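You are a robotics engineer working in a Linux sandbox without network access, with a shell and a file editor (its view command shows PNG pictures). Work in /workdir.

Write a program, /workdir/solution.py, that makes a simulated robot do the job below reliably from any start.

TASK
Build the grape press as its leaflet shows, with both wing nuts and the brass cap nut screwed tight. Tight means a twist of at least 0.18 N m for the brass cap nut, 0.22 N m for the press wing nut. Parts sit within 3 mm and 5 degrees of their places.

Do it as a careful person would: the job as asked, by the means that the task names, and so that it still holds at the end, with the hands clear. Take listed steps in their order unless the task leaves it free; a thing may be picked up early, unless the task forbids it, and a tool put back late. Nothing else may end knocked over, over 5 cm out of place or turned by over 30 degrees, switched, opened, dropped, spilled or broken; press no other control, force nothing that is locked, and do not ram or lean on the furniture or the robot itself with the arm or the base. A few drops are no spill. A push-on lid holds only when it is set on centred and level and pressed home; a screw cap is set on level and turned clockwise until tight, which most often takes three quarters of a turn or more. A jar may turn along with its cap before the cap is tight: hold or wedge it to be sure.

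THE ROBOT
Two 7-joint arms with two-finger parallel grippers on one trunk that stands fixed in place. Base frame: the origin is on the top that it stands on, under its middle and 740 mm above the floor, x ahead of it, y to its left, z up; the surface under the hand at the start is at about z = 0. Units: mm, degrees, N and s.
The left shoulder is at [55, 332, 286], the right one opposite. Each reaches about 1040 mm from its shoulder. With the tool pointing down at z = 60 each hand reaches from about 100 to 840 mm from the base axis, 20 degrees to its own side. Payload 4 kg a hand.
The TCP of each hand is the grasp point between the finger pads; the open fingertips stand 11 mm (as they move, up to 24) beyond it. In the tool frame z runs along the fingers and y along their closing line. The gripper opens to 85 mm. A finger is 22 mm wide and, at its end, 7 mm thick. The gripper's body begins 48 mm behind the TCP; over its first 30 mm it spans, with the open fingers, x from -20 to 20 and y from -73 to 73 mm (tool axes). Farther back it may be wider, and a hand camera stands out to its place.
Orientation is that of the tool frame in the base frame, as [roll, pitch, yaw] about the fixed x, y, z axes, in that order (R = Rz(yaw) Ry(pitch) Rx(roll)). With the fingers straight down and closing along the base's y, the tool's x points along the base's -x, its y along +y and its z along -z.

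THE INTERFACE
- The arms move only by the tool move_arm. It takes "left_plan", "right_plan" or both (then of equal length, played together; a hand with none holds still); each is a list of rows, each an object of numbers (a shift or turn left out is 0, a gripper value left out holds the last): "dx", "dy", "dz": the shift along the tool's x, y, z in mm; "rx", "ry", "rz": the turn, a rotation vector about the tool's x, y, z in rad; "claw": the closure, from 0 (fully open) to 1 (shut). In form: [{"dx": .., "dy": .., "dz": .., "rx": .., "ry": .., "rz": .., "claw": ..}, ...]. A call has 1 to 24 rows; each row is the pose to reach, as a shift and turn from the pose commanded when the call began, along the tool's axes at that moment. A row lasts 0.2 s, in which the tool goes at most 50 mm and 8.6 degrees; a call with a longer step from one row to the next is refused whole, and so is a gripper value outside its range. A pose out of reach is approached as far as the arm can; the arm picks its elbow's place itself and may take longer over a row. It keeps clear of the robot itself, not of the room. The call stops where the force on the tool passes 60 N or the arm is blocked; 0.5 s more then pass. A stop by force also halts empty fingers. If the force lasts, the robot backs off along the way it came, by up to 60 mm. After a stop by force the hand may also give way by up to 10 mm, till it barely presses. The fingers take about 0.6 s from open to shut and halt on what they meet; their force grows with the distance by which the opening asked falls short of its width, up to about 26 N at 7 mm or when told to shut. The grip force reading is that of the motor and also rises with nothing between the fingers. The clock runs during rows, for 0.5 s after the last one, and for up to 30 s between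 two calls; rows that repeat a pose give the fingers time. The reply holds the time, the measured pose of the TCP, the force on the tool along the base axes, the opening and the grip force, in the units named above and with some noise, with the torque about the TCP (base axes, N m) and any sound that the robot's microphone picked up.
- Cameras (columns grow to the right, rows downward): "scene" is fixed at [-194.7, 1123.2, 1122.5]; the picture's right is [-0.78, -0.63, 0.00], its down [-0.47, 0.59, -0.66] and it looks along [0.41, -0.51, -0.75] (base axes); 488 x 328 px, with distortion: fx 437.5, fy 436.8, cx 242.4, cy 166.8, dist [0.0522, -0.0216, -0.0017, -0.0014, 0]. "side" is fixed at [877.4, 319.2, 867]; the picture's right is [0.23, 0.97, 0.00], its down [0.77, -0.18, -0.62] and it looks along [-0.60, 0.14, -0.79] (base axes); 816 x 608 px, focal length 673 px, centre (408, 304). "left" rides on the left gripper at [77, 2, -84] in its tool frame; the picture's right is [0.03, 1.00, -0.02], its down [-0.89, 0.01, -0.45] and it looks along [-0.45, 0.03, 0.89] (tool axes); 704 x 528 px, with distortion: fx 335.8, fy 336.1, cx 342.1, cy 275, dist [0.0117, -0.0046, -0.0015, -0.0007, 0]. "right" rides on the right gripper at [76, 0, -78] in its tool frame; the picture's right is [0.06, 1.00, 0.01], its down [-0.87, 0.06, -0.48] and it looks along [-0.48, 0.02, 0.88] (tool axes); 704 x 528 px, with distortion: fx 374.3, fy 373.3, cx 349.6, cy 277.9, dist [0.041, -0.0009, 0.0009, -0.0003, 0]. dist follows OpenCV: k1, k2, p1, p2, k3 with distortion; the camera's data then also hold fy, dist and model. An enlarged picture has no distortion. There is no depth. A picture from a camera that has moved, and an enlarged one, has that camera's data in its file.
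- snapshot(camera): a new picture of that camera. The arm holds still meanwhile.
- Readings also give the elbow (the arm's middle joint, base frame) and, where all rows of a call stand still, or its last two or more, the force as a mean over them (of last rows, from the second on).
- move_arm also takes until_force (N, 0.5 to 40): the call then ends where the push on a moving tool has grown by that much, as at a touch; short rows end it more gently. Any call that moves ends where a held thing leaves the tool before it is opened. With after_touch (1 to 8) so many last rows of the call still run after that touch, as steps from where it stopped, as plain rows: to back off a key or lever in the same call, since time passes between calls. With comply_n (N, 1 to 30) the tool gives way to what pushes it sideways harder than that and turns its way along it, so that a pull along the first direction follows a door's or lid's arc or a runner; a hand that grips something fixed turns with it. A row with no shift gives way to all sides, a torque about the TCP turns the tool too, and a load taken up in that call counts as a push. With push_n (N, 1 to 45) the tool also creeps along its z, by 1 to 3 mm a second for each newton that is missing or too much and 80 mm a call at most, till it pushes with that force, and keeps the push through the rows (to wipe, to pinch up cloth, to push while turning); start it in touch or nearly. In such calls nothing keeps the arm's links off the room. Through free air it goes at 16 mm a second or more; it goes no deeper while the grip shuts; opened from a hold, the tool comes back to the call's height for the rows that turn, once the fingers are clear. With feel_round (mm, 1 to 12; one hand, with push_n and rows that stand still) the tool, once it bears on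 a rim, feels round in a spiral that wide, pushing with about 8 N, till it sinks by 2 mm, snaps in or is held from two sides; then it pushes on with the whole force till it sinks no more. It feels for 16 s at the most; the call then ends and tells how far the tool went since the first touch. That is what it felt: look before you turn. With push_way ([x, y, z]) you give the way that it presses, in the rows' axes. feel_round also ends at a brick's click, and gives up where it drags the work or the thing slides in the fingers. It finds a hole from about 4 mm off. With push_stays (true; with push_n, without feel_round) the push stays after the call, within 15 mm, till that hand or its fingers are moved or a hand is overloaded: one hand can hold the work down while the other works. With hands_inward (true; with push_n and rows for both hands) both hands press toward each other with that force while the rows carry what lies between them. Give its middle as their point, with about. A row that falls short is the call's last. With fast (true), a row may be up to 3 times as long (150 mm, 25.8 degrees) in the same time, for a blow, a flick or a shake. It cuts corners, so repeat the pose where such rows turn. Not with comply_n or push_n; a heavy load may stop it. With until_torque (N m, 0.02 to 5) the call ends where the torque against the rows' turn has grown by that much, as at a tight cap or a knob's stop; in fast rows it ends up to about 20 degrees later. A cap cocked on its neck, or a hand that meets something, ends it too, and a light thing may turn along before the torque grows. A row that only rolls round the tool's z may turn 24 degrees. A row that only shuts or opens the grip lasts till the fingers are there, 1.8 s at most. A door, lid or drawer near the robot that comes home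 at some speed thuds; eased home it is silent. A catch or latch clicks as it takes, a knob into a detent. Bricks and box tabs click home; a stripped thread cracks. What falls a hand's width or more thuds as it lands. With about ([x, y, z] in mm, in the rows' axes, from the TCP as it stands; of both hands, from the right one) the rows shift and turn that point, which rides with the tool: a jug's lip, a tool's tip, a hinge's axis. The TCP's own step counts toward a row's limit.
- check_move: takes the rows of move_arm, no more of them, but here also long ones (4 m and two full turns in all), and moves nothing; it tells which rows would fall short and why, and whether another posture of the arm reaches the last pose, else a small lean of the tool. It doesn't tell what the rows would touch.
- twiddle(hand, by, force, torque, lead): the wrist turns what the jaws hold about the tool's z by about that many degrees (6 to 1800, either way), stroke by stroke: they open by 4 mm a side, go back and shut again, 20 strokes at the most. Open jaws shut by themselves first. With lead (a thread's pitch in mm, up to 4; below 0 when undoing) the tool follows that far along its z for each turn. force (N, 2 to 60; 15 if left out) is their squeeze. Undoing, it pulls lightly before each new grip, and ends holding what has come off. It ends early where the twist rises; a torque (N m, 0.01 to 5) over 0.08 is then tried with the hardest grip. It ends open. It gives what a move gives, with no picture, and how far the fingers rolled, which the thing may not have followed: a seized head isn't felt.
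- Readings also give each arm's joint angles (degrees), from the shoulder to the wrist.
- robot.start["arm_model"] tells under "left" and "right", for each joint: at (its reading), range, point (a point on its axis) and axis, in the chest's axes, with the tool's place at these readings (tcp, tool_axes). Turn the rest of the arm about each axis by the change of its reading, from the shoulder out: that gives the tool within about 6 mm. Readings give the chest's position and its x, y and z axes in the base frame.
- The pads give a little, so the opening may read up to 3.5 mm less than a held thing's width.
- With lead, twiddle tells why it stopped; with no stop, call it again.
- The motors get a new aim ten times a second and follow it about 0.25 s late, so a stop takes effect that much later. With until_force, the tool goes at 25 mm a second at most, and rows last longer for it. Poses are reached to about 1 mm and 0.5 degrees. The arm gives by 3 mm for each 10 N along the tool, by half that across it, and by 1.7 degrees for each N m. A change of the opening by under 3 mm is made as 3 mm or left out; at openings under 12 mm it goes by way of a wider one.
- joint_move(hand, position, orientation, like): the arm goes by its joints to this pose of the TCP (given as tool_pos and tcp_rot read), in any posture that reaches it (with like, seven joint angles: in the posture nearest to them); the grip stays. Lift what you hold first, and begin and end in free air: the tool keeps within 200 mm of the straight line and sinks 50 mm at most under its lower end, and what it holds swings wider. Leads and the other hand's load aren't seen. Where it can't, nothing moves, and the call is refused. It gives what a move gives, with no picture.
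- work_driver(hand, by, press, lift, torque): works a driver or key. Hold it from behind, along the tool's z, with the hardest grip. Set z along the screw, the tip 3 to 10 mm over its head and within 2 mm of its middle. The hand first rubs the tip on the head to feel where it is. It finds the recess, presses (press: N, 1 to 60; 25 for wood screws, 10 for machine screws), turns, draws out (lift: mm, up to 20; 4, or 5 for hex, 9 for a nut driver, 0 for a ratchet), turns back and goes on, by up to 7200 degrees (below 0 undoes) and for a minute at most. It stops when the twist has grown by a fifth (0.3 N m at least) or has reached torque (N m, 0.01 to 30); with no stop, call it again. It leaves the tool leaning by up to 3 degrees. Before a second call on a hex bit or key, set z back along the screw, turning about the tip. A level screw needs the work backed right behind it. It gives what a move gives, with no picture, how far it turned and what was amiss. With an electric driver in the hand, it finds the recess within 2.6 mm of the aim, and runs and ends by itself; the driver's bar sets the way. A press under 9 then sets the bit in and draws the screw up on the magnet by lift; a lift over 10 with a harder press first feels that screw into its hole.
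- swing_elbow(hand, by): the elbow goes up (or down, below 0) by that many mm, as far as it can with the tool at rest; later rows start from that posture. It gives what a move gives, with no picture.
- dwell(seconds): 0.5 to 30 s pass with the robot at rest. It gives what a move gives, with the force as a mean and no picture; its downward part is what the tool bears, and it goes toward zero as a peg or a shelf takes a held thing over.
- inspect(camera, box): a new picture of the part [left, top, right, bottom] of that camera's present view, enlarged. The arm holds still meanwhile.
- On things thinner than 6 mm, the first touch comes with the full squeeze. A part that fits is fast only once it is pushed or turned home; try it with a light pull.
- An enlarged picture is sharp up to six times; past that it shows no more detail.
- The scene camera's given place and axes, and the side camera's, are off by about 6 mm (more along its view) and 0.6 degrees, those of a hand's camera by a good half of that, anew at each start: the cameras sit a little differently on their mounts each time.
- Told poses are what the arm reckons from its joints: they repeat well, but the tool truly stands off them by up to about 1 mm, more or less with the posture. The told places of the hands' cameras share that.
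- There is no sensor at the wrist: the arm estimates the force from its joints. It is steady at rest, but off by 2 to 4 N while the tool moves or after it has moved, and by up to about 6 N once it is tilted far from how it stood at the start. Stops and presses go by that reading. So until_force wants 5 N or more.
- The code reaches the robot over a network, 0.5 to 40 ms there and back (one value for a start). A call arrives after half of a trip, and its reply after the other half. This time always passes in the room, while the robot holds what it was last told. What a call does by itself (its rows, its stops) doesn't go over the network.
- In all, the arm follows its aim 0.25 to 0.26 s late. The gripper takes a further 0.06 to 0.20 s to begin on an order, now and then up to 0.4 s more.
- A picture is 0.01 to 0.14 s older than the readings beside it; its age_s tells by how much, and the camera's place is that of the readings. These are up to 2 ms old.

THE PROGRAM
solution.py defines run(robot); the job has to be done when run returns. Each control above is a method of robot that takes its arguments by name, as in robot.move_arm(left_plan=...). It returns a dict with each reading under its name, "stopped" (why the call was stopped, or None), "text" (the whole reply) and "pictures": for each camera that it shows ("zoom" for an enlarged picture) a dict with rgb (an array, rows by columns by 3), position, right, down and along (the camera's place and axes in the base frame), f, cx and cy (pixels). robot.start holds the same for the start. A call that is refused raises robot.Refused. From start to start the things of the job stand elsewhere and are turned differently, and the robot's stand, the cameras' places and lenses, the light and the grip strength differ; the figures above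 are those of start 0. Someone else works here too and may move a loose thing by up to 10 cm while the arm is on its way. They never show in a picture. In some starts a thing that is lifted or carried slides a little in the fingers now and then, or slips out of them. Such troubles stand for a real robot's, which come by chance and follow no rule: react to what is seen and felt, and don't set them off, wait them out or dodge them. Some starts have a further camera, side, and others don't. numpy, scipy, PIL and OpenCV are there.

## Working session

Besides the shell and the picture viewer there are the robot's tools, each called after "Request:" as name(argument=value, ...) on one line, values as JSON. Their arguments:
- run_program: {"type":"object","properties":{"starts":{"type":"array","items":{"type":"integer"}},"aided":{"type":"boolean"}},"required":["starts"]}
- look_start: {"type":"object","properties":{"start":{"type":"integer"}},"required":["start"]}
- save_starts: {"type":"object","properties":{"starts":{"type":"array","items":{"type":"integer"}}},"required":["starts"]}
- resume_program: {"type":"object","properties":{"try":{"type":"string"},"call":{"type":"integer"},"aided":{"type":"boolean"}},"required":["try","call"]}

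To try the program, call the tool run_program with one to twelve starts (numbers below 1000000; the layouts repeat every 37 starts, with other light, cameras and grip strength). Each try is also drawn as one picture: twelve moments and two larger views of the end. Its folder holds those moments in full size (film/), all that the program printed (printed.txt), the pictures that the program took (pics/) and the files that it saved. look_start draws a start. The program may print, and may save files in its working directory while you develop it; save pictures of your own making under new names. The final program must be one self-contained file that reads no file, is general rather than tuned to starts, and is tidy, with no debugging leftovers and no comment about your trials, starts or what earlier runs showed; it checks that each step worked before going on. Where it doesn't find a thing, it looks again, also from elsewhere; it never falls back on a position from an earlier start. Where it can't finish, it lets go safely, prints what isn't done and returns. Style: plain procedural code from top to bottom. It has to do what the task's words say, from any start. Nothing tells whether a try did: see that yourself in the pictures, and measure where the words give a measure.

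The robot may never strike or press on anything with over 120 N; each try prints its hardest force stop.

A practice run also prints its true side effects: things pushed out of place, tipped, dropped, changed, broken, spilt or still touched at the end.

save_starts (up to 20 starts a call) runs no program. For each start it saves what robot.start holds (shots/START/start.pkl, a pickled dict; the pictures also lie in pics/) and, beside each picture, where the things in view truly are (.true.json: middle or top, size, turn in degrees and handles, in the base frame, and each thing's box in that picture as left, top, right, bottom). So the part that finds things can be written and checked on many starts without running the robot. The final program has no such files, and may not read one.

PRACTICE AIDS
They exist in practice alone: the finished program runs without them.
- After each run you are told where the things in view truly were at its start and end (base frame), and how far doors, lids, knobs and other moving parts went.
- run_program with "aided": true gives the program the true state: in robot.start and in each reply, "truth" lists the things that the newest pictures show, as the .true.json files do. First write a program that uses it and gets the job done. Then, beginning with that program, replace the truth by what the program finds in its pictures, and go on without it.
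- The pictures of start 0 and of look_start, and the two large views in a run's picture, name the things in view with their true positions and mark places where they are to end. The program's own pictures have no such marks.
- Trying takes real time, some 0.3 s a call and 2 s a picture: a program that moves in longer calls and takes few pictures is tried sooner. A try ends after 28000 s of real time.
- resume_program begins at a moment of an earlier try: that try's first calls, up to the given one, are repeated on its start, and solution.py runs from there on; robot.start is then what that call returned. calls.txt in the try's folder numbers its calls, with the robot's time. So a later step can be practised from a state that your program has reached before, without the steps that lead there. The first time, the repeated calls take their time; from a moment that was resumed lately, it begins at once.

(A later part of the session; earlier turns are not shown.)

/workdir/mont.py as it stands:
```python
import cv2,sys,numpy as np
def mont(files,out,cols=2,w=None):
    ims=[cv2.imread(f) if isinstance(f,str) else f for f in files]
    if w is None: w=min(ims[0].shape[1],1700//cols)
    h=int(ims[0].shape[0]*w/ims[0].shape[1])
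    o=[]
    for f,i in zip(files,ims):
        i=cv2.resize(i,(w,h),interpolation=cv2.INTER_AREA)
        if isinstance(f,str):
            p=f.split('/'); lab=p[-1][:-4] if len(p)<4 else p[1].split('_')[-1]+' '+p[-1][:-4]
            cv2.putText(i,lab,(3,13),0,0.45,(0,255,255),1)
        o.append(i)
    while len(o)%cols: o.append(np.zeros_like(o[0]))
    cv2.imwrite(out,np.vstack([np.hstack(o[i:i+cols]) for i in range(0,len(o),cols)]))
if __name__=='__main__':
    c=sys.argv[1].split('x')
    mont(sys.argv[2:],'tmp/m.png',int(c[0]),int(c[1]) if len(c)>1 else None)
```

```bash
cd /workdir && cat src/f_survey.py src/g_plan.py
```

```text
# ---------------------------------------------------------------- finding things

class Stuck(Exception):
    """The job can't go on."""


LOOSE_PARTS = {"full rack": 1, "crossbar": 1, "hoop": 1, "strainer": 1, "handle": 1, "wing nut": 2, "washer": 2, "cap nut": 1}
ON_TABLE = (5, 5, 0.7, 0.1, 0.1, 10)
IN_RACK = (3, 3, 0.7, 1.5, 1.5, 8)
MAP_CELL, MAP_SIDE = 3, 400


def placed_on(job, pose, seat):
    """The pose of a seat that is given at nominal size in the frame of another pose."""
    return sized(job, pose) @ seat @ inv(sized(job, np.eye(4)))


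def bodies(job, but=()):
    return [(SHAPES[thing.name], sized(job, thing.pose)) for thing in job.things if not any(thing is other for other in but)]


def apart(a, b):
    return norm(a[:2, 3] - b[:2, 3])


def off_robot(hand, tool):
    """Whether a pose high over the table keeps the hand and the wrist well away from the robot's columns."""
    return all(norm(point[:2] - SHOULDER[hand][:2]) > 190 and (point[0] > 200 or point[1] * SIDE[hand] > 450 and point[0] > -100)
               for point in apply(tool, [(0, 0, 0), (0, 0, -WRIST_TO_TCP)]))


def spots_round(centre, radius, spacing):
    steps = np.arange(-radius, radius + 1, spacing)
    return np.array([centre + (x, y, 0) for x in steps for y in steps if np.hypot(x, y) <= radius and centre[0] + x > -110])


def sweep(job, centre, radius):
    """Yields pictures, from places not used before, that together show the table round a point."""
    spots = spots_round(centre, radius, radius / 10)
    views = []
    for view in itertools.product(SIDE, range(-75, 111, 15), (300, 420, 540), range(-150, 151, 60)):
        hand, bearing, distance, twist = view
        tool = from_polar(hand, (bearing * SIDE[hand], distance, 400, 0, 0, twist))
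        if off_robot(hand, tool) and view not in job.views_used[-30:]:
            views.append((view, tool, (abs(seen_at(job, hand, tool, spots) - (0.5, 0.31)) < (0.42, 0.23)).all(1)))
    wanted = 2 - norm(spots - centre, axis=1) / radius
    while True:
        view, tool, shown = max(views, key=lambda entry: wanted @ entry[2] * (1 if entry[0][0] == job.hand else 0.6))
        if wanted @ shown < 4:
            return
        wanted[shown] = 0
        job.views_used.append(view)
        visit(job, view[0], tool)
        width, height = job.cameras[view[0]].frame
        for left in (0, 0.375 * width):
            yield take_picture(job, view[0], (left, 0, left + 0.625 * width, 0.625 * height))


def aim_of(picture, height):
    """The pose on a level plane that the middle of a picture shows."""
    ray = picture.pose[:3, :3] @ (*(np.array(picture.image.shape[1::-1]) / 2 - picture.centre) / picture.focal, 1)
    return shift(*picture.pose[:3, 3] + ray * (height - picture.pose[2, 3]) / ray[2])


def views_of(job, hands, point, count):
    """Hands and tool poses that show a point: the steepest view first, then each as unlike the others as can be."""
    options = []
    leans = [np.eye(4)] + [turn(22 * np.cos(a), 22 * np.sin(a)) for a in np.arange(8) * np.pi / 4]
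    for hand, lean, yaw, aside in itertools.product(hands, leans, range(0, 360, 40), (-0.45, 0, 0.45)):
        mount = job.cameras[hand].mount
        for depth in range(330, 750, 50):
            tool = shift(*point) @ lean @ turn(z=yaw) @ DOWN @ shift(*-apply(mount, depth * np.array([aside, -0.3, 1])))
            if tool[2, 3] > TRAVEL_HEIGHT and leeway(hand, tool) > 3 and off_robot(hand, tool):
                eye = (tool @ mount)[:3, 3] - point
                options.append(Record(view=(hand, tool), effort=norm(eye[:2]) + depth + 600 + 150 * (hand != job.hand),
                                      traits=np.r_[tool[:2, 0], 3 * tool[:2, 2], eye[:2] / 250, 2 * aside]))
                break
    chosen = sorted(options, key=lambda option: option.effort)[:1]
    while 0 < len(chosen) < min(count, len(options)):
        chosen.append(max(options, key=lambda option: min(norm(option.traits - other.traits) for other in chosen) / option.effort))
    return [option.view for option in chosen]


def find_base(job):
    """Finds the press's base roughly, starting where the scene camera points."""
    scene = camera_pose(job.robot.start["pictures"]["scene"])
    centre = scene[:3, 3] - scene[:3, 2] * scene[2, 3] / scene[2, 2]
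    centre[:2] = np.clip(centre[:2], (200, -500), (450, 500))
    for picture in itertools.chain.from_iterable(sweep(job, centre, radius) for radius in (300, 400, 800)):
        for job.size in (0.95, 1.03):
            best = locate(job, picture, "base", aim_of(picture, 0), 330, 180, (20, 20, 25, 0.4, 0.4, 5), 2)[0]
            if best.score > PARTS["base"].sure and best.share > 0.6:
                eye = picture.pose[:3, 3]
                stretch = eye[2] / (eye[2] - best.pose[2, 3])
                job.size *= stretch
                job.base.pose = shift(*eye + (best.pose[:3, 3] - eye) * stretch) @ turn(z=yaw_of(best.pose))
                return
    raise Stuck("the base was not found")


def calibrate(job):
    """Looks at the base from many sides to learn its pose, the kit's size and how the hand cameras truly sit."""
    middle = apply(job.base.pose, (0, 0, 75))
    sightings = []
    for hand in sorted(SIDE, key=lambda hand: hand != job.hand):
        for _, tool in sorted(views_of(job, [hand], middle, 7), key=lambda view: posture(*view)[3]):
            visit(job, hand, tool)
            picture = look(job, hand, middle, 150)
            best = locate(job, picture, "base", job.base.pose, 30, 3, (15, 15, 15, 0.7, 0.7, 3), 2)[0]
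            if best.score > PARTS["base"].sure:
                sightings.append((hand, picture.tool, inv(picture.pose) @ best.pose))
    if len(sightings) < 5:
        return False

    def unpack(values):
        mounts = {hand: nudged(job.cameras[hand].told, step) for hand, step in zip(SIDE, values[5:].reshape(2, 6))}
        return job.base.pose @ shift(*values[:3]) @ turn(z=values[3]), 1 + values[4] / 100, mounts

    def misfits(values):
        base, stretch, mounts = unpack(values)
        errors = [inv(tool) @ base @ inv(shift(*seen[:3, 3] * (stretch - 1)) @ seen) @ inv(mounts[hand]) for hand, tool, seen in sightings]
        return np.concatenate([np.r_[error[:3, 3] / 0.5, turn_of(error) / 0.07] for error in errors]
                              + [values[5:] / np.tile(np.repeat((4, 0.4), 3), 2)])

    solution = least_squares(misfits, np.zeros(17), loss="soft_l1")
    job.base.pose, stretch, mounts = unpack(solution.x)
    job.size *= stretch
    for hand in SIDE:
        job.cameras[hand].mount = mounts[hand]
    return np.median(abs(solution.fun)) < 2


def add_to_map(job, layers, picture):
    """Adds up, seen from above: the number of views, the rise from table to paper colour, and the sharp edges."""
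    corner, counts = job.base.pose[:3, 3] - np.array([1, 1, 0]) * MAP_SIDE * MAP_CELL / 2, (MAP_SIDE, MAP_SIDE)
    pale, covered = plan_view(picture, cv2.medianBlur(picture.image @ np.float32([-1, 0, 2]), 5), corner, MAP_CELL, counts)
    pale = cv2.morphologyEx(pale, cv2.MORPH_CLOSE, np.ones((5, 5)))
    rise = cv2.Sobel(pale, -1, 1, 0) + 1j * cv2.Sobel(pale, -1, 0, 1)
    sharp = abs(edge_field(cv2.morphologyEx(picture.image, cv2.MORPH_CLOSE, np.ones((9, 9))))) > 0.005
    sharp = plan_view(picture, cv2.dilate(np.uint8(sharp), np.ones((15, 15))), corner + (0, 0, 20), MAP_CELL, counts)[0]
    layers += covered * np.array([covered, rise / (abs(rise) + 2), sharp])


def read_map(job, layers):
    """Finds the leaflet by its lower edge, which faces the base, and the patches where other things lie."""
    views, half = layers[0].real, MAP_SIDE // 2
    across, along = np.meshgrid(*[(np.arange(MAP_SIDE) - half) * MAP_CELL] * 2)
    edges = []
    for yaw in range(0, 360, 2):
        rise = (layers[1] * np.exp(-1j * np.radians(yaw))).real / (views + 0.5)
        rise = cv2.warpAffine(rise, cv2.getRotationMatrix2D((half, half), yaw, 1), rise.shape)
        rise = cv2.blur(rise, (3, 400 // MAP_CELL)) * (across > 130) * (np.hypot(across, along) < 450)
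        edges.append((rise.max(), yaw, across.flat[rise.argmax()], along.flat[rise.argmax()]))
    _, yaw, x, y = max(edges)
    job.leaflet = shift(*job.base.pose[:3, 3]) @ turn(z=yaw) @ shift(x, y)
    busy = cv2.morphologyEx(np.uint8(layers[2].real > 0.55 * views), cv2.MORPH_CLOSE, np.ones((5, 5)))
    busy = cv2.morphologyEx(busy, cv2.MORPH_OPEN, cv2.getStructuringElement(cv2.MORPH_ELLIPSE, (21, 21)))[::3, ::3] > 0
    job.clutter = job.base.pose[:3, 3] + np.dstack([across, along, 0 * along])[::3, ::3][busy]


def is_on(job, thing, pose, margin):
    """Whether a pose lies within a margin of a thing's footprint."""
    return (SHAPES[thing.name].footprint @ (*apply(inv(sized(job, thing.pose)), pose[:3, 3])[:2], 1)).max() < margin


def is_taken(job, pose, things):
    """Whether a sighting falls on the leaflet, the robot or one of these things."""
    x, y, _ = apply(inv(job.leaflet), pose[:3, 3])
    return (0 < x < 400 and abs(y) < 190 or norm(COLUMNS.points[:, :2] - pose[:2, 3], axis=1).min() < 5
            or any(is_on(job, thing, pose, 8) for thing in things))


def sightings_in(job, picture, name):
    part = PARTS[name]
    found = locate(job, picture, name, aim_of(picture, job.base.pose[2, 3]), 330, 180, ON_TABLE, 6 if part.radius < 65 else 2)
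    return [sighting for sighting in found if sighting.score > part.sure and sighting.share > (0.95 if part.radius < 65 else 0.6)]


def survey(job):
    """Finds all the loose parts, and what else stands round the base."""
    layers = np.zeros((3, MAP_SIDE, MAP_SIDE), complex)
    sightings = {name: [] for name in LOOSE_PARTS}
    for radius in (480, 480, 560, 700):
        for picture in sweep(job, job.base.pose[:3, 3], radius):
            add_to_map(job, layers, picture)
            for name in LOOSE_PARTS:
                sightings[name] += sightings_in(job, picture, name)
        read_map(job, layers)
        job.things, missing = [job.base], []
        for name, count in LOOSE_PARTS.items():
            for sighting in sorted(sightings[name], key=lambda sighting: -sighting.score * sighting.share ** 0.3):
                if count and not is_taken(job, sighting.pose, job.things) and apart(sighting.pose, job.base.pose) < radius + 60:
                    job.things.append(Record(name=name, pose=sighting.pose, seat=None))
                    count -= 1
            missing += [name] * count
        if not missing:
            break
    else:
        raise Stuck("not found: " + ", ".join(missing))
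    for thing in job.things:
        if PARTS[thing.name].radius > 40:
            job.clutter = job.clutter[norm(job.clutter - thing.pose[:3, 3], axis=1) > PARTS[thing.name].radius + 25]


def find_staves(job):
    """Finds the rack and each stave on it. Wood on wood shows poorly, so several views have to agree."""
    rack = next(thing for thing in job.things if thing.name == "full rack")
    rack.name, best_score, pictures, guesses = "rack", 0, [], []
    for hand, tool in views_of(job, SIDE, apply(rack.pose, (0, 0, 70)), 6):
        visit(job, hand, tool)
        picture = look(job, hand, apply(rack.pose, (0, 0, 70)), 135)
        pictures.append(picture)
        best = locate(job, picture, "full rack", rack.pose, 100, 180, ON_TABLE)[0]
        if best.score > best_score:
            rack.pose, best_score = best.pose, best.score
        screens = bodies(job)
        found = [fit(job, picture, "stave", placed_on(job, rack.pose, seat), IN_RACK, 1.5, screens) for seat in RACK_SEATS]
        found += locate(job, picture, "stave", placed_on(job, rack.pose, shift(z=10)), 125, 12, IN_RACK, 25, screens)
        guesses += [sighting.pose for sighting in found if sighting.score > 0.2 and is_on(job, rack, sighting.pose, 3)]
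        if len(pictures) < 3:
            continue
        scores = [np.mean([fit(job, view, "stave", guess, (0.7, 0.7, 0.5, 0.3, 0.3, 2), 1, screens).score for view in pictures])
                  for guess in guesses]
        staves = []
        for index in np.argsort(scores)[::-1]:
            if scores[index] > PARTS["stave"].sure and not any(is_on(job, stave, guesses[index], 6) for stave in staves):
                staves.append(Record(name="stave", pose=guesses[index], seat=None, score=scores[index]))
        if len(staves) >= 10:
            print(np.round([stave.score for stave in staves], 2))
            job.things += staves[:10]
            return
    raise Stuck("not all staves were found")


# ---------------------------------------------------------------- choosing grips

HOVER = 85
UNFIT = 1000


@functools.cache
def cloud(name):
    """Points all over a part, for keeping clear of it."""
    points = np.vstack([outline(SHAPES[name], np.array(eye))[0] for eye in ((1e4, 0, 0), (0, 1e4, 0))])
    return points[np.unique((points / 4).round(), axis=0, return_index=True)[1]]


def obstacles(job, but=None):
    leaflet = [(0.55 * z - 5, y, z) for z in range(0, 310, 12) for y in range(-228, 229, 12)]
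    return np.vstack([COLUMNS.points, apply(job.leaflet, leaflet)]
                     + [apply(sized(job, thing.pose), cloud(thing.name)) for thing in job.things if thing is not but])


def clearance(tool, width, points):
    """The distance from the gripper to the nearest of the points that stand higher than its fingertips."""
    lowest = apply(tool, [(x, 0, fingertip(width)) for x in (-11, 11)])[:, 2].min()
    local = apply(inv(tool), points[points[:, 2] > lowest])
    local = local[(abs(local[:, :2]) < (125, 95)).all(1)]
    return min((local @ solid.planes[:, :3].T + solid.planes[:, 3]).max(1).min(initial=20) for solid in fingers(width).solids + WRIST_SOLIDS)


def awkwardness(job, hand, tool, width, points, rise):
    """The cost of working at a tool pose, from which the hand must be able to back off and to rise."""
    lean = lean_of(tool @ DOWN)
    if lean > 52:
        return UNFIT
    poses = [tool, tool @ shift(z=-HOVER), shift(z=rise) @ tool]
    slack = min(leeway(hand, pose) for pose in poses)
    if slack < 0:
        return UNFIT
    gap = min(clearance(pose, width, points) for pose in poses + [tool @ shift(z=-HOVER / 2)])
    if gap < 1:
        return UNFIT
    clutter = np.vstack([job.clutter + (0, 0, z) for z in (20, 45)])
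    failures = sum(other == hand and norm((pose - tool)[:3] / (0.4, 0.4, 0.2, 30)) < 1.5 for other, pose in job.failed)
    return ((lean / 15) ** 2 + (max(0, 15 - slack) / 10) ** 2 + 20 / gap - 1 + (20 - clearance(tool, width, clutter)) / 15
            + 8 * failures)


def grasps(job, name):
    """All the ways to hold a part: the tool's pose in the part's frame, and the width between the fingers."""
    for place in PARTS[name].grips:
        width = place.width * job.size
        for yaw, tilt in itertools.product(place.yaws, (0, -10, 10, -20, 20, -32, 32, -45, 45)):
            inset = min(place.room * job.size / (np.cos(np.radians(tilt)) + abs(np.sin(np.radians(tilt)))), 13)
            corner = max(0, 11 - inset) * np.clip(tilt / 25, -1, 1)
            yield Record(width=width, open=round(width + 14), tool=shift(*place.centre * job.size) @ turn(z=yaw) @ turn(y=tilt) @ DOWN
                         @ shift(-corner, 0, inset - fingertip(width)))


def best_plan(job, part, goals, upright=False):
    """The least awkward hand and grasp that take a part to one of the goals."""
    points = obstacles(job, but=part)
    costs = {}

    def cost_at(hand, tool, width, rise):
        key = hand, width, (tool.round(2) + 0).tobytes()
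        if key not in costs:
            costs[key] = awkwardness(job, hand, tool, width, points[norm(points[:, :2] - tool[:2, 3], axis=1) < 130 + points[:, 2]], rise)
        return costs[key]

    turns = [turn(z=yaw) for yaw in (range(0, 360, 180) if PARTS[part.name].period and part.name != "wing nut" else ANY_YAW)]
    best = Record(cost=UNFIT, part=part)
    for hand, grasp in itertools.product(SIDE, list(grasps(job, part.name))):
        if upright and lean_of(grasp.tool @ DOWN) > 1 or (lean_of(grasp.tool @ DOWN) / 15) ** 2 > best.cost:
            continue
        taking = cost_at(hand, part.pose @ grasp.tool, grasp.open, 40) + 0.3 * (hand != job.hand)
        for goal, spin in itertools.product(goals, turns):
            if taking < best.cost:
                cost = taking + cost_at(hand, goal @ spin @ grasp.tool, grasp.open, PARTS[part.name].lead + 25)
                if cost < best.cost:
                    best = Record(cost=cost, part=part, hand=hand, grasp=grasp, goal=goal @ spin)
    return best


def free_places(job, part, goal):
    """Places to set a part down between the hand that is nearest to it and the hand that is nearest to its goal."""
    if part.name == "stave":
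        rack = next(thing for thing in job.things if thing.name == "rack")
        seats = [placed_on(job, rack.pose, seat) for seat in RACK_SEATS]
        return [seat for seat in seats if all(apart(seat, thing.pose) > 30 for thing in job.things if thing.name == "stave")]
    points = np.vstack([obstacles(job, but=part), job.clutter])
    among = ConvexHull([thing.pose[:2, 3] for thing in job.things] + [job.leaflet[:2, 3]] + [SHOULDER[hand][:2] for hand in SIDE]).equations
    shoulders = [min(SHOULDER.values(), key=lambda shoulder: norm(shoulder[:2] - pose[:2, 3])) for pose in (part.pose, goal)]

    def cost(spot):
        room = norm(points[:, :2] - spot[:2], axis=1).min() - PARTS[part.name].radius
        stretch = max(abs(norm(shoulder[:2] - spot[:2]) - 480) for shoulder in shoulders)
        return UNFIT if room < 15 or (among @ (*spot[:2], 1)).max() > 0 else (stretch / 130) ** 4 + 60 / room

    spots = sorted(spots_round(job.base.pose[:3, 3], 500, 25), key=cost)[:4]
    yaws = range(0, 180, 45) if PARTS[part.name].period else [0]
    return [shift(*spot) @ turn(z=yaw) for spot in spots if cost(spot) < UNFIT for yaw in yaws]
```

```bash
cd /workdir && cat src/h_run.py dev/x_log.py dev/lib.py dev/ed.py mk.sh
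```

```text
# ---------------------------------------------------------------- handling parts

def middle_of(job, name, pose):
    return apply(sized(job, pose), SHAPES[name].points.mean(0))


def move_base(job, pose):
    """Notes the base's pose, and with it the poses of the parts that sit on it."""
    for thing in job.things:
        if thing.seat is not None:
            thing.pose = placed_on(job, pose, thing.seat)


def find_again(job, part):
    """Looks for a part that is not where it was, in ever wider circles."""
    others = [thing for thing in job.things if thing is not part]
    for radius in (130, 300, 600):
        for picture in sweep(job, np.r_[part.pose[:2, 3], job.base.pose[2, 3]], radius):
            for sighting in sightings_in(job, picture, part.name):
                if not is_taken(job, sighting.pose, others):
                    part.pose = sighting.pose
                    return
    raise Stuck(f"the {part.name} is lost")


def sight(job, hand, part):
    """A close look at a loose part; tells whether it was seen near its known pose, and corrects that."""
    facts = PARTS[part.name]
    picture = look(job, hand, middle_of(job, part.name, part.pose), max(55, facts.radius + 15))
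    spread = IN_RACK if part.name == "stave" else ON_TABLE
    screens = bodies(job, but=[part])
    found = locate(job, picture, part.name, part.pose, 6 if part.name == "stave" else 12, 90 if facts.lookalike else 8, spread, 2, screens)
    best = max(found + [fit(job, picture, part.name, part.pose, spread, 1.5, screens)], key=lambda sighting: sighting.score)
    if best.score > facts.sure:
        part.pose = best.pose
    return best.score > facts.sure


def holds(job, plan):
    return plan.grasp.width - 4 < opening(job, plan.hand) < plan.grasp.width + 3


def take(job, plan):
    """Picks the part up, if it still lies where it was planned for."""
    hand, part, expected = plan.hand, plan.part, plan.part.pose
    set_opening(job, hand, 85)
    arrived = visit(job, hand, part.pose @ plan.grasp.tool @ shift(z=-HOVER))
    if arrived and not sight(job, hand, part):
        find_again(job, part)
        return False
    if PARTS[part.name].period and abs(yaw_of(inv(expected) @ part.pose)) > 90:
        part.pose = part.pose @ turn(z=180)
    if apart(expected, part.pose) > 6 or norm(turn_of(inv(expected) @ part.pose)) > 8:
        return False
    tool = part.pose @ plan.grasp.tool
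    if arrived:
        set_opening(job, hand, plan.grasp.open)
        if move(job, hand, tool @ shift(z=-35)) and move(job, hand, tool, 5, until_force=12):
            set_opening(job, hand, 0)
            if holds(job, plan):
                plan.held = inv(tool_pose(job, hand)) @ part.pose
                move(job, hand, shift(z=40) @ tool_pose(job, hand), 12)
                return True
            set_opening(job, hand, plan.grasp.open)
        move(job, hand, tool @ shift(z=-HOVER))
    job.failed.append((hand, tool))
    return False


def sight_held(job, plan):
    """Measures how the part sits in the fingers."""
    name, hand = plan.part.name, plan.hand
    picture = look(job, hand, middle_of(job, name, tool_pose(job, hand) @ plan.held), 60 if name == "stave" else PARTS[name].radius + 25)
    along_y = abs(plan.grasp.tool[1, 1]) > 0.7
    spread = (2, 2, 2, 0.5 if along_y else 3, 3 if along_y else 0.5, 2)
    best = fit(job, picture, name, picture.tool @ plan.held, spread, 2)
    if best.score > 0.6 * PARTS[name].sure:
        plan.held = inv(picture.tool) @ best.pose
    return best


def sight_base(job, plan):
    """Measures the base's pose from where the hand is now."""
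    hand = plan.hand
    picture = look(job, hand, apply(job.base.pose, (0, 0, 60)), 140)
    screens = bodies(job, but=[job.base, plan.part]) + [(SHAPES[plan.part.name], sized(job, picture.tool @ plan.held))]
    best = fit(job, picture, "base", job.base.pose, (1, 1, 0.3, 0.02, 0.02, 0.3), 2, screens)
    if best.score > PARTS["base"].sure:
        move_base(job, best.pose)
    return best


def put(job, plan, seat):
    hand, part = plan.hand, plan.part
    lead = PARTS[part.name].lead * job.size
    offset = inv(job.base.pose) @ plan.goal
    travel(job, hand, shift(z=lead + 25) @ plan.goal @ inv(plan.held))
    for attempt in range(3):
        if not holds(job, plan):
            raise Stuck("dropped")
        sight_held(job, plan)
        if seat is not None:
            sight_base(job, plan)
        goal = job.base.pose @ offset
        tool = goal @ inv(plan.held)
        move(job, hand, shift(z=lead + 5) @ tool)
        move(job, hand, shift(z=-1.5) @ tool, 3, until_force=12)
        short = tool_pose(job, hand)[2, 3] - tool[2, 3]
        print("   short", round(short, 1), (tool_pose(job, hand) - tool)[:2, 3], job.reading[hand + "_force"], job.reading[hand + "_torque"])
        if short < 2 or "nut" in part.name:
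            break
        move(job, hand, shift(z=lead + 25) @ tool, 12)
    if "nut" in part.name and seat is not None:
        job.plan = plan
        raise Stuck("nut")
    set_opening(job, hand, plan.grasp.open)
    move(job, hand, tool @ shift(z=-HOVER), 25)
    part.pose = goal
    part.seat = None if seat is None else inv(sized(job, job.base.pose)) @ sized(job, goal)
    sight(job, hand, part)
    print("   placed", (inv(goal) @ part.pose)[:3, 3], turn_of(inv(goal) @ part.pose))
    return seat is not None


def mount(job, name, seat):
    for attempt in range(8):
        goal = placed_on(job, job.base.pose, seat)
        loose = [thing for thing in job.things if thing.name == name and thing.seat is None]
        loose.sort(key=lambda part, others=tuple(loose): min([apart(part.pose, other.pose) for other in others if other is not part] + [35]))
        plans = []
        for part in loose:
            plans.append(best_plan(job, part, [goal], upright="nut" in name))
            if plans[-1].cost < 7:
                break
        plan = min(plans, key=lambda option: option.cost)
        direct = True
        if plan.cost > 16:
            relay = best_plan(job, plan.part, free_places(job, plan.part, goal))
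            if relay.cost + 8 < plan.cost:
                plan, direct = relay, False
        if plan.cost >= UNFIT:
            raise Stuck(f"the {name} is out of reach")
        if take(job, plan) and put(job, plan, seat if direct else None):
            return
    raise Stuck(f"the {name} could not be fitted")


# ---------------------------------------------------------------- the job

def new_job(robot):
    job = Record(robot=robot, reading=robot.start, cameras={}, size=1.0, things=[], views_used=[], failed=[],
                 base=Record(name="base", pose=None, seat=np.eye(4)))
    for hand in SIDE:
        shot = robot.start["pictures"][hand]
        told = inv(tool_pose(job, hand)) @ camera_pose(shot)
        job.cameras[hand] = Record(told=told, mount=told, focal=shot["f"], centre=np.array([shot["cx"], shot["cy"]]),
                                   frame=np.array(shot["rgb"].shape[1::-1]))
    job.hand = min(SIDE, key=lambda hand: tool_pose(job, hand)[1, 3] * SIDE[hand])
    return job


STEPS = ([("strainer", shift(z=FLOOR))]
         + [("stave", turn(z=36 * slot) @ shift(SLOT_RADIUS, 0, FLOOR) @ turn(z=90)) for slot in (0, 5, 2, 7, 1, 3, 4, 6, 8, 9)]
         + [("hoop", shift(z=117)), ("crossbar", shift(z=116))]
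         + [("washer", shift(side * POST, 0, 176)) for side in (1, -1)]
         + [("wing nut", shift(side * POST, 0, 184)) for side in (1, -1)]
         + [("handle", shift(z=194)), ("cap nut", shift(z=208))])


def run(robot):
    job = new_job(robot)
    try:
        find_base(job)
        calibrate(job)
        survey(job)
        find_staves(job)
        for name, seat in STEPS:
            mount(job, name, seat)
    except Stuck as reason:
        print("Not done:", reason)

# ======== dev logging
import time as _t, pickle as _pk
np.set_printoptions(suppress=True,linewidth=200,precision=2)
_L=Record(n=0,pics=[],fits=[],t0=_t.time(),job=None,depth=0,calls=0)
def _ps(T): return '(%.1f %.1f %.1f y%.1f l%.1f)'%(*T[:3,3],yaw_of(T),lean_of(T) if T[2,2]>-.3 else 180-lean_of(T))
def _wrap(name,after=None,before=None):
    if name not in globals(): return
    f=globals()[name]
    def g(*a,**k):
        if before: before(*a,**k)
        r=f(*a,**k)
        if after: after(r,*a,**k)
        return r
    globals()[name]=g
def _pic(p,job,hand,frame):
    p.n=_L.n;_L.n+=1;_L.pics.append(dict(hand=hand,tool=p.tool,pose=p.pose,w=opening(job,hand),size=job.size,things=[(t.name,t.pose.copy()) for t in job.things]))
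_wrap('take_picture',_pic)
_wrap('fit',lambda r,job,p,name,guess,spread,*a,**k:_L.fits.append((p.n,name,guess,r.pose,r.score,r.share,job.size,spread)))
def _send(r,job,hand,rows,**k):
    if not r: print('   !send',hand,len(rows),k,job.reading['stopped'],[l for l in job.reading['text'].split('\n') if 'reach' in l],_ps(tool_pose(job,hand)),job.reading[hand+'_force'],job.reading[hand+'_joint angles'])
_wrap('send',_send)
def _st(job): return '[t%.0f w%.0f p%d]'%(job.reading['time_s'],_t.time()-_L.t0,_L.n)
_wrap('new_job',lambda r,*a:setattr(_L,'job',r))
_wrap('find_base',lambda r,job:print(_st(job),'base',_ps(job.base.pose),job.size))
_wrap('least_squares',lambda r,*a,**k:print('  calib n',len(r.fun)//6-2,'rms',np.sqrt((r.fun[:-12].reshape(-1,6)**2).mean(0)),r.x))
_wrap('calibrate',lambda r,job:print(_st(job),'calibrated',r,_ps(job.base.pose),'%.4f'%job.size))
_wrap('survey',lambda r,job:print(_st(job),'survey','leaflet',_ps(job.leaflet),*[t.name+_ps(t.pose) for t in job.things]))
_wrap('find_staves',lambda r,job:print(_st(job),'staves',*[_ps(t.pose) for t in job.things if t.name=='stave']))
def _tk(job,plan): print(_st(job),'TAKE',plan.part.name,_ps(plan.part.pose),plan.hand,'cost %.1f w %.0f'%(plan.cost,plan.grasp.width),'tool',_ps(plan.part.pose@plan.grasp.tool),'->',_ps(plan.goal@plan.grasp.tool))
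_wrap('take',lambda r,job,plan:print('   took',r,'w %.1f'%(opening(job,plan.hand)-plan.grasp.width),job.reading[plan.hand+'_gripper_force'],job.reading[plan.hand+'_force']),_tk)
def _best(name): return max([f for f in _L.fits if f[0]==_L.n-1 and f[1]==name],key=lambda f:f[4])
def _d(A,B): E=inv(A)@B;return '%s %s'%(E[:3,3].round(1),turn_of(E).round(1))
_wrap('sight',lambda r,job,hand,part:print('   sight p%d'%(_L.n-1),r,'%.2f'%_best(part.name)[4],_d(_L.was,_best(part.name)[3])),lambda job,hand,part:setattr(_L,'was',part.pose))
_wrap('sight_held',lambda r,job,plan:print('   held p%d %.2f'%(_L.n-1,_best(plan.part.name)[4]),_d(_L.was,plan.held),'w %.1f'%(opening(job,plan.hand)-plan.grasp.width)),lambda job,plan:setattr(_L,'was',plan.held))
_wrap('sight_base',lambda r,job,plan:print('   base p%d %.2f sh %.2f'%(_L.n-1,*_best('base')[4:6]),_d(_L.was,job.base.pose)),lambda job,plan:setattr(_L,'was',job.base.pose))
_wrap('find_again',lambda r,job,part:print(_st(job),'  found again',part.name,_ps(part.pose)))
_run=run
def run(robot):
    try: _run(robot)
    finally:
        j=_L.job
        _pk.dump(dict(pics=_L.pics,fits=_L.fits,job={k:v for k,v in vars(j).items() if k not in('robot','reading')}),open('log.pkl','wb'))
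        print(_st(j),'END');print(' '*3000)
import sys,glob,json,pickle,time;sys.path.insert(0,"/workdir")
for f_ in sorted(glob.glob('/workdir/src/*.py')): exec(compile(open(f_).read(),f_,'exec'))
from mont import mont
np.set_printoptions(suppress=True,linewidth=200,precision=2)
def load(f):
    p=json.load(open(f[:-4]+'.json'));p['rgb']=cv2.imread(f)[...,::-1].copy()
    image=cv2.GaussianBlur(np.log(np.float32(p['rgb'])+20),(0,0),0.8);F=edge_field(image)
    return Record(pose=camera_pose(p),focal=p['f'],centre=np.array([p['cx'],p['cy']]),rgb=p['rgb'],image=image,edges=np.dstack([F.real,F.imag,abs(F)]),grain=4*np.median(abs(F))+2e-5,file=f)
def truth(S):
    pts={}
    for f in glob.glob(f'/workdir/shots/{S%37}/pics/*.true.json'):
        t=json.load(open(f));t=t if isinstance(t,list) else t.get('things',t)
        for o in t: pts[(o['name'],tuple(o['centre']))]=o
    return list(pts.values())
def draw(job,pic,name,pose,im=None,col=(0,255,0),k=1,screens=()):
    if im is None: im=cv2.resize(pic.rgb[...,::-1].copy(),None,fx=k,fy=k)
    T=sized(job,pose);eye=pic.pose[:3,3];P=apply(T,outline(SHAPES[name],apply(inv(T),eye))[0]);P=P[~hidden_by([(SHAPES[name],T),*screens],P,eye)]
    for u in project(pic,P): cv2.circle(im,tuple(np.round(((u+.5)*k-.5)*16).astype(int)),12,col,-1,cv2.LINE_AA,4)
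    return im
def crop(pic,P,rad,size=120,im=None):
    u=project(pic,P);r=rad*pic.focal/norm(P-pic.pose[:3,3]);k=size/2/r
    return cv2.warpAffine(pic.rgb[...,::-1].copy() if im is None else im,np.array([[k,0,size/2-k*u[0]],[0,k,size/2-k*u[1]]]),(size,size))
def opened(run):
    run=glob.glob(f'/workdir/runs/{run}')[0];L=pickle.load(open(run+'/log.pkl','rb'));job=Record(**L['job']);F=sorted(glob.glob(run+'/pics/*zoom.png'),key=lambda f:int(f.split('/')[-1].split('_')[0]))
    F=F[len(F)-len(L['pics']):]
    def pic(n):
        p=load(F[n]);d=L['pics'][n];p.tool=d['tool'];p.hand=d['hand'];p.pose=d['tool']@job.cameras[p.hand].mount;p.pose0=d['pose'];p.fingers=(fingers(round(d['w'])),p.tool);p.n=n;p.things=d['things'];return p
    return job,L,pic
def ps(T): return '(%.1f %.1f %.1f y%.1f l%.1f)'%(*T[:3,3],yaw_of(T),lean_of(T) if T[2,2]>-.3 else 180-lean_of(T))
def sub(f,a,b,n=1):
    f='/workdir/'+f;s=open(f).read();assert s.count(a)>=1,('missing',a);assert n==0 or s.count(a)==n,('count',s.count(a),a);open(f,'w').write(s.replace(a,b))
def fn(f,name,new):
    """replace top-level function"""
    import re
    f='/workdir/'+f;s=open(f).read();a=s.index('\ndef '+name+'(')+1;m=re.search(r'\n\n\n(?=\S)',s[a:]);b=a+m.start() if m else len(s.rstrip('\n'))
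    s=s[:a]+new.strip('\n')+s[b:] if new.strip() else s[:a].rstrip('\n')+s[b:]
    open(f,'w').write(s)
#!/bin/sh
cd /workdir; cat src/*.py "$@" > solution.py; python3 -c "import solution" && wc -l solution.py
```

```bash
cd /workdir && grep -v '^ *$' runs/011_start1/printed.txt | cut -c1-220; ls runs/011_start1
```

```text
[t13 w10 p1] base (375.2 36.3 -0.0 y58.4 l0.0) 0.9524120238475074
  calib n 14 rms [0.54 0.6  0.74 1.4  1.49 0.95] [-1.59  1.32 -3.15  0.01 -1.29 -2.08  2.62  0.23  0.41  0.03  0.29 -2.41 -2.16 10.2   0.19  0.01  0.04]
[t62 w52 p15] calibrated True (373.3 35.6 -3.2 y58.4 l0.0) 0.9401
[t155 w165 p35] survey leaflet (614.2 -73.0 -3.2 y2.0 l0.0) base(373.3 35.6 -3.2 y58.4 l0.0) full rack(574.4 351.9 -2.5 y-62.4 l0.1) crossbar(300.8 303.3 -3.0 y-9.5 l0.0) hoop(498.9 -226.7 -3.9 y95.6 l0.0) strainer(103.2
[0.59 0.52 0.51 0.5  0.5  0.49 0.47 0.46 0.44 0.43]
[t182 w188 p38] staves (659.6 361.1 6.6 y-61.7 l0.2) (554.4 306.6 6.7 y-62.8 l0.3) (519.9 288.6 6.8 y-62.6 l0.6) (589.4 324.7 6.8 y-63.0 l0.2) (624.8 342.6 6.6 y-61.9 l0.2) (630.7 416.0 6.8 y-63.1 l0.0) (490.5 342.7 6.6 
[t182 w188 p38] TAKE strainer (103.2 116.7 -3.8 y0.1 l0.0) right cost 0.6 w 13 tool (103.2 116.7 25.8 y40.1 l0.0) -> (373.3 35.6 54.7 y178.4 l0.0)
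   sight p38 True 0.65 [ 0.6 -0.4 -0.1] [ 0. -0.  0.]
   took True w -0.5 39.8 [0.1, -3.1, 0.5]
   held p39 0.52 [-0.7 -1.3 -1.5] [-0.1 -0.8  0. ] w -0.5
   base p40 0.60 sh 0.59 [ 0.1  0.3 -0.8] [ 0. -0. -0.]
   short 1.1 [0.25 0.53] [2.6, -1.8, 4.3] [0.28, 0.46, 0.21]
   sight p41 True 0.66 [1.6 0.  0.2] [ 0. -0. -0.]
   placed [1.55 0.01 0.18] [ 0.02 -0.04 -0.02]
[t221 w224 p42] TAKE stave (659.6 361.1 6.6 y-61.7 l0.2) left cost 0.9 w 26 tool (659.5 360.8 98.0 y28.3 l0.2) -> (401.7 82.4 115.7 y-121.6 l0.0)
   sight p42 True 0.59 [ 0.3 -0.4 -0.1] [-0.5 -0.  -0.6]
   took True w 0.2 39.7 [-0.4, 0.1, -0.7]
   held p43 0.39 [ 0.4  1.9 -3.6] [ 3.2 -0.4  0.3] w 0.2
   base p44 0.56 sh 0.76 [0.2 0.  0.1] [ 0. -0. -0.]
   short 1.8 [-0.03 -1.  ] [-1.6, 0.1, 6.8] [-0.14, 0.08, 0.22]
   sight p45 True 0.63 [ 0.3 -0.3 -0. ] [ 0.3 -0.2  0. ]
   placed [ 0.28 -0.35 -0.03] [ 0.34 -0.21  0.03]
[t256 w259 p46] TAKE stave (554.4 306.6 6.7 y-62.8 l0.3) left cost 0.6 w 26 tool (554.3 306.1 98.1 y27.2 l0.3) -> (344.6 -10.5 115.8 y58.4 l0.0)
   sight p46 True 0.63 [ 0.3 -2.3 -0.2] [-1.3  0.1  0.3]
   took True w 0.2 39.7 [-0.5, 1.8, -2.2]
   held p47 0.63 [ 1.   1.9 -2.9] [ 2.2 -0.6  0.1] w 0.2
   base p48 0.55 sh 0.74 [-0.   0.3  0. ] [ 0.  -0.   0.2]
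   short -1.2 [-0.34 -0.39] [-0.4, 0.3, -0.8] [-0.18, -0.05, 0.04]
   sight p49 True 0.64 [-0.5 -0.1 -0.2] [ 0.9  0.  -0.1]
   placed [-0.45 -0.11 -0.16] [ 0.86  0.01 -0.08]
[t282 w285 p50] TAKE stave (519.9 288.6 6.8 y-62.6 l0.6) left cost 0.0 w 9 tool (519.5 287.7 98.6 y-62.6 l0.6) -> (337.5 77.6 116.3 y-139.5 l0.0)
   sight p50 True 0.59 [ 1.  -1.4  0.2] [-0.6 -0.1 -0. ]
   took True w -0.2 39.5 [-0.7, 1.2, -1.2]
   held p51 0.74 [ 1.   0.6 -4.2] [ 0.  -0.6  0.1] w -0.2
   base p52 0.49 sh 0.69 [-0.3 -0.3 -0.3] [ 0.  -0.  -0.1]
   short 0.5 [-0.06  0.23] [-0.1, 0.8, 6.1] [-0.21, 0.13, 0.05]
   sight p53 True 0.58 [-0.4 -0.9  0.9] [-0.2 -0.  -0. ]
   placed [-0.39 -0.89  0.91] [-0.25 -0.01 -0.02]
[t308 w314 p54] TAKE stave (589.4 324.7 6.8 y-63.0 l0.2) left cost 1.0 w 26 tool (589.4 324.5 98.2 y27.0 l0.2) -> (408.5 -5.9 115.5 y-49.5 l0.0)
   sight p54 True 0.57 [ 0.8 -1.2 -0.1] [-0.6 -0.   0.1]
   took True w 0.2 39.9 [-0.3, 0.0, -1.1]
   held p55 0.66 [ 0.6  1.1 -2. ] [ 1.4 -0.8 -0. ] w 0.2
   base p56 0.53 sh 0.59 [0.2 0.  0.7] [-0.  -0.  -0.1]
   short -1.4 [ 0.06 -0.25] [0.0, -0.7, -0.7] [0.12, -0.03, 0.13]
   sight p57 True 0.56 [-0.1  0.2 -0.1] [-2.  -0.2  0.1]
   placed [-0.14  0.2  -0.05] [-2.   -0.15  0.08]
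[t335 w340 p58] TAKE stave (624.8 342.6 6.6 y-61.9 l0.2) left cost 1.6 w 9 tool (624.5 342.7 98.5 y-61.9 l0.2) -> (369.0 90.2 116.7 y-175.6 l0.0)
   sight p58 True 0.66 [ 0.6 -0.5  0.2] [-0.2  0.1 -0.7]
   took True w 0.3 39.9 [-0.3, 0.6, -0.1]
   held p59 0.45 [ 0.6 -0.3 -2. ] [-0.3 -0.6 -0.4] w -0.2
   base p60 0.50 sh 0.66 [ 0.1  0.2 -0.5] [ 0. -0.  0.]
   short -0.7 [0.5  0.39] [-1.3, 1.4, 0.6] [-0.1, -0.1, 0.2]
   sight p61 True 0.63 [-1.7 -0.5  0.3] [-0.3  0.9  0.5]
   placed [-1.66 -0.54  0.26] [-0.27  0.94  0.54]
[t360 w365 p62] TAKE stave (630.7 416.0 6.8 y-63.1 l0.0) left cost 3.0 w 9 tool (630.6 416.0 98.6 y116.9 l0.0) -> (320.0 48.8 116.1 y76.4 l0.0)
   sight p62 True 0.65 [1.5 0.5 0.1] [ 0.1 -0.6  0.4]
   took True w 0.3 40.4 [0.2, 0.9, -0.8]
   held p63 0.44 [-0.9 -0.4 -1.8] [-0.2  1.1 -0.5] w -0.2
   base p64 0.52 sh 0.58 [0.1 0.3 0. ] [0. 0. 0.]
   short -0.5 [ 0.29 -0.39] [-1.1, 0.9, 2.9] [-0.18, -0.2, 0.4]
   sight p65 True 0.62 [ 1.9 -0.5  0.3] [-0.2 -0.9  0.1]
   placed [ 1.88 -0.53  0.26] [-0.25 -0.93  0.09]
[t391 w393 p66] TAKE stave (490.5 342.7 6.6 y-62.1 l0.1) left cost 3.1 w 9 tool (490.7 342.7 98.5 y117.9 l0.1) -> (322.4 15.4 116.2 y-67.6 l0.0)
   sight p66 True 0.71 [ 0.7 -0.2  0.2] [ 0.2 -0.5 -0.5]
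   took True w 0.3 40.2 [0.2, 1.0, -1.3]
   held p67 0.68 [-0.9  0.3 -4.8] [ 0.2  0.8 -0.1] w -0.2
   base p68 0.52 sh 0.66 [-0.2 -0.4  0.2] [ 0. -0. -0.]
   short 0.1 [ 0.18 -0.08] [1.7, -1.2, 1.4] [-0.14, 0.16, 0.31]
   sight p69 True 0.64 [1.  0.1 0.4] [ 0.6 -0.4  0.2]
   placed [1.03 0.1  0.43] [ 0.57 -0.44  0.17]
[t417 w420 p70] TAKE stave (596.6 398.1 6.8 y-61.8 l0.6) left cost 2.9 w 9 tool (595.8 397.6 98.6 y-61.8 l0.6) -> (377.3 -18.6 116.3 y4.4 l0.0)
   sight p70 True 0.57 [ 0.5 -1.3 -0.1] [-0.8  0.  -0.8]
   took True w 0.3 39.6 [1.0, 0.3, -1.8]
   held p71 0.60 [ 0.9 -0.1 -1.2] [-0.1 -0.7 -0.5] w -0.2
   base p72 0.51 sh 0.55 [ 0.2  0.3 -0.1] [ 0.  0. -0.]
   short -0.2 [ 0.42 -0.23] [1.4, 0.4, 2.9] [-0.14, 0.11, 0.18]
   sight p73 True 0.66 [-1.7 -0.6  0.7] [-0.3  1.   0.4]
   placed [-1.66 -0.64  0.69] [-0.35  0.96  0.36]
[t440 w443 p74] TAKE stave (525.4 360.8 6.6 y-63.5 l0.3) left cost 2.9 w 9 tool (525.8 361.0 98.4 y-63.5 l0.3) -> (426.0 23.3 116.3 y76.4 l0.0)
   sight p74 True 0.69 [ 1.1 -0.1 -0.3] [ 0.1 -0.5 -0.4]
   took True w -0.2 40.0 [-0.5, -0.2, -2.2]
   held p75 0.55 [-0.2  0.6 -0.8] [ 0.1  0.2 -0.1] w -0.2
   base p76 0.51 sh 0.58 [-0.1  0.1 -0.2] [ 0.   0.  -0.1]
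   short 0.2 [ 0.3  -0.58] [0.2, 1.1, 0.9] [0.03, 0.0, 0.21]
   sight p77 True 0.63 [-1.3 -0.1  0.3] [0.2 0.5 0.9]
   placed [-1.26 -0.07  0.26] [0.23 0.51 0.85]
[t466 w470 p78] TAKE stave (560.4 379.1 6.8 y-62.7 l0.3) left cost 1.6 w 9 tool (560.7 379.5 98.7 y-62.7 l0.3) -> (423.4 56.9 116.1 y-67.7 l0.0)
   sight p78 True 0.67 [ 0.7 -0.8 -0.2] [ 0.  -0.2  0.3]
   took True w 0.3 40.3 [-0.2, 0.8, -1.3]
   held p79 0.59 [ 1.9  0.9 -3.1] [ 0.2 -0.8  0.1] w -0.2
   base p80 0.52 sh 0.47 [ 0.1 -0.6  0.3] [ 0.  -0.   0.3]
   short 0.4 [ 0.19 -1.01] [-0.1, -1.4, 3.5] [-0.22, -0.19, 0.09]
   sight p81 True 0.74 [-0.6 -0.2  0.4] [-0.   0.3 -0.2]
   placed [-0.58 -0.19  0.45] [-0.01  0.27 -0.17]
[t492 w495 p82] TAKE hoop (498.9 -226.7 -3.9 y95.6 l0.0) left cost 0.0 w 5 tool (442.3 -232.3 36.5 y-84.4 l0.0) -> (324.9 65.4 146.7 y-121.4 l0.0)
   sight p82 True 0.69 [-0.9  0.1  0.1] [ 0.  -0.  -1.1]
   took True w 0.2 37.6 [-0.3, 0.3, -3.3]
   held p83 0.66 [-1.8  0.4 -1.3] [ 0.3  0.  -1.2] w 0.2
   base p84 0.49 sh 0.45 [-0.3  0.2 -0. ] [ 0. -0.  0.]
   short 1.7 [ 0.5  -0.54] [-0.9, -1.8, 5.1] [0.12, 0.04, 0.01]
   sight p85 True 0.60 [-1.  -3.4  0.6] [ 0.2 -0.2 -0.5]
   placed [-0.97 -3.42  0.63] [ 0.24 -0.18 -0.48]
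[t514 w518 p86] TAKE crossbar (300.8 303.3 -3.0 y-9.5 l0.0) right cost 0.3 w 34 tool (300.8 303.3 59.6 y-9.5 l0.0) -> (373.1 35.7 168.0 y58.7 l0.0)
   sight p86 True 0.57 [-0.1  0.4 -0. ] [ 0.   0.1 -0.1]
   took True w 0.2 39.8 [2.3, -1.9, -3.6]
   held p87 0.38 [ 0.1 -0.8 -0.3] [-0.1  0.5  0.2] w 0.2
   base p88 0.54 sh 0.10 [ 0.1 -0.  -0. ] [-0. -0. -0.]
   short -0.3 [ 0.08 -0.22] [2.1, -0.6, 2.1] [0.03, 0.32, 0.16]
   sight p89 True 0.45 [-0.   0.6  0.4] [-0.   0.  -0.1]
   placed [-0.04  0.59  0.37] [-0.    0.03 -0.15]
[t550 w545 p90] TAKE washer (318.3 -203.7 -3.1 y-0.0 l0.0) left cost 0.7 w 24 tool (318.3 -203.7 22.3 y-0.0 l0.0) -> (423.0 117.6 187.2 y98.6 l0.0)
   sight p90 True 0.73 [ 0.8 -0.2  0. ] [ 0.  0. -0.]
   took True w -0.0 40.4 [1.2, 0.2, -0.8]
   held p91 0.61 [-0.4  0.6 -1.6] [-0.1  1.8  0. ] w -0.0
   base p92 0.50 sh 0.29 [0.5 0.3 0. ] [ 0.   0.  -0.3]
   short -0.4 [ 0.52 -0.23] [-0.1, 0.5, 2.9] [-0.09, 0.04, 0.01]
   sight p93 True 0.69 [ 0.2 -0.2  0.4] [ 0.  0. -0.]
   placed [ 0.23 -0.18  0.43] [ 0.    0.01 -0.03]
[t584 w570 p94] TAKE washer (354.9 -103.8 -3.1 y-0.0 l0.0) left cost 4.1 w 24 tool (354.8 -104.3 23.0 y-100.0 l10.0) -> (323.3 -45.0 187.9 y38.4 l10.0)
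   sight p94 True 0.77 [ 0.5 -0.5 -0.3] [ 0.  -0.  -0.1]
   took True w -0.0 40.3 [0.6, 1.4, -1.8]
   held p95 0.69 [ 0.4  0.2 -1. ] [ 0.9  0.  -0. ] w -0.0
   base p96 0.29 sh 0.09 [-0.9 -0.2  0.1] [ 0.  -0.  -0.1]
   short 0.0 [ 0.18 -0.25] [-1.2, 0.7, 3.7] [-0.01, -0.06, 0.05]
   sight p97 True 0.75 [-0.  -0.1  0.4] [ 0. -0. -0.]
   placed [-0.05 -0.11  0.4 ] [ 0.02 -0.   -0.03]
[t616 w595 p98] TAKE wing nut (161.1 -0.1 -3.2 y-24.0 l0.0) left cost 1.5 w 21 tool (161.1 -0.1 23.0 y-24.0 l0.0) -> (423.2 117.0 195.6 y98.3 l0.0)
   sight p98 True 0.67 [ 0.5 -0.  -0.2] [0.  0.  0.1]
   took True w -0.2 39.8 [-0.2, 0.7, -2.1]
   held p99 0.68 [ 0.2 -0.6 -0.7] [ 0.1  0.3 -0.1] w -0.2
   base p100 0.46 sh 0.29 [ 0.9 -0.1 -0.1] [-0.   0.   0.1]
   !send left 6 {'until_force': 12} stopped in row 6 (left hand): the force on the tool changed by as much as was asked; the commanded pose now lies on the row's line, as far along as the tool got [] (423.3 117.8 205.5 y
   short 8.4 [-0.16 -0.32] [-0.4, 1.1, -0.6] [-0.22, 0.0, 0.11]
Not done: nut
[t638 w613 p101] END
calls.txt
film
film.png
log.pkl
pics
printed.txt
solution.py
```

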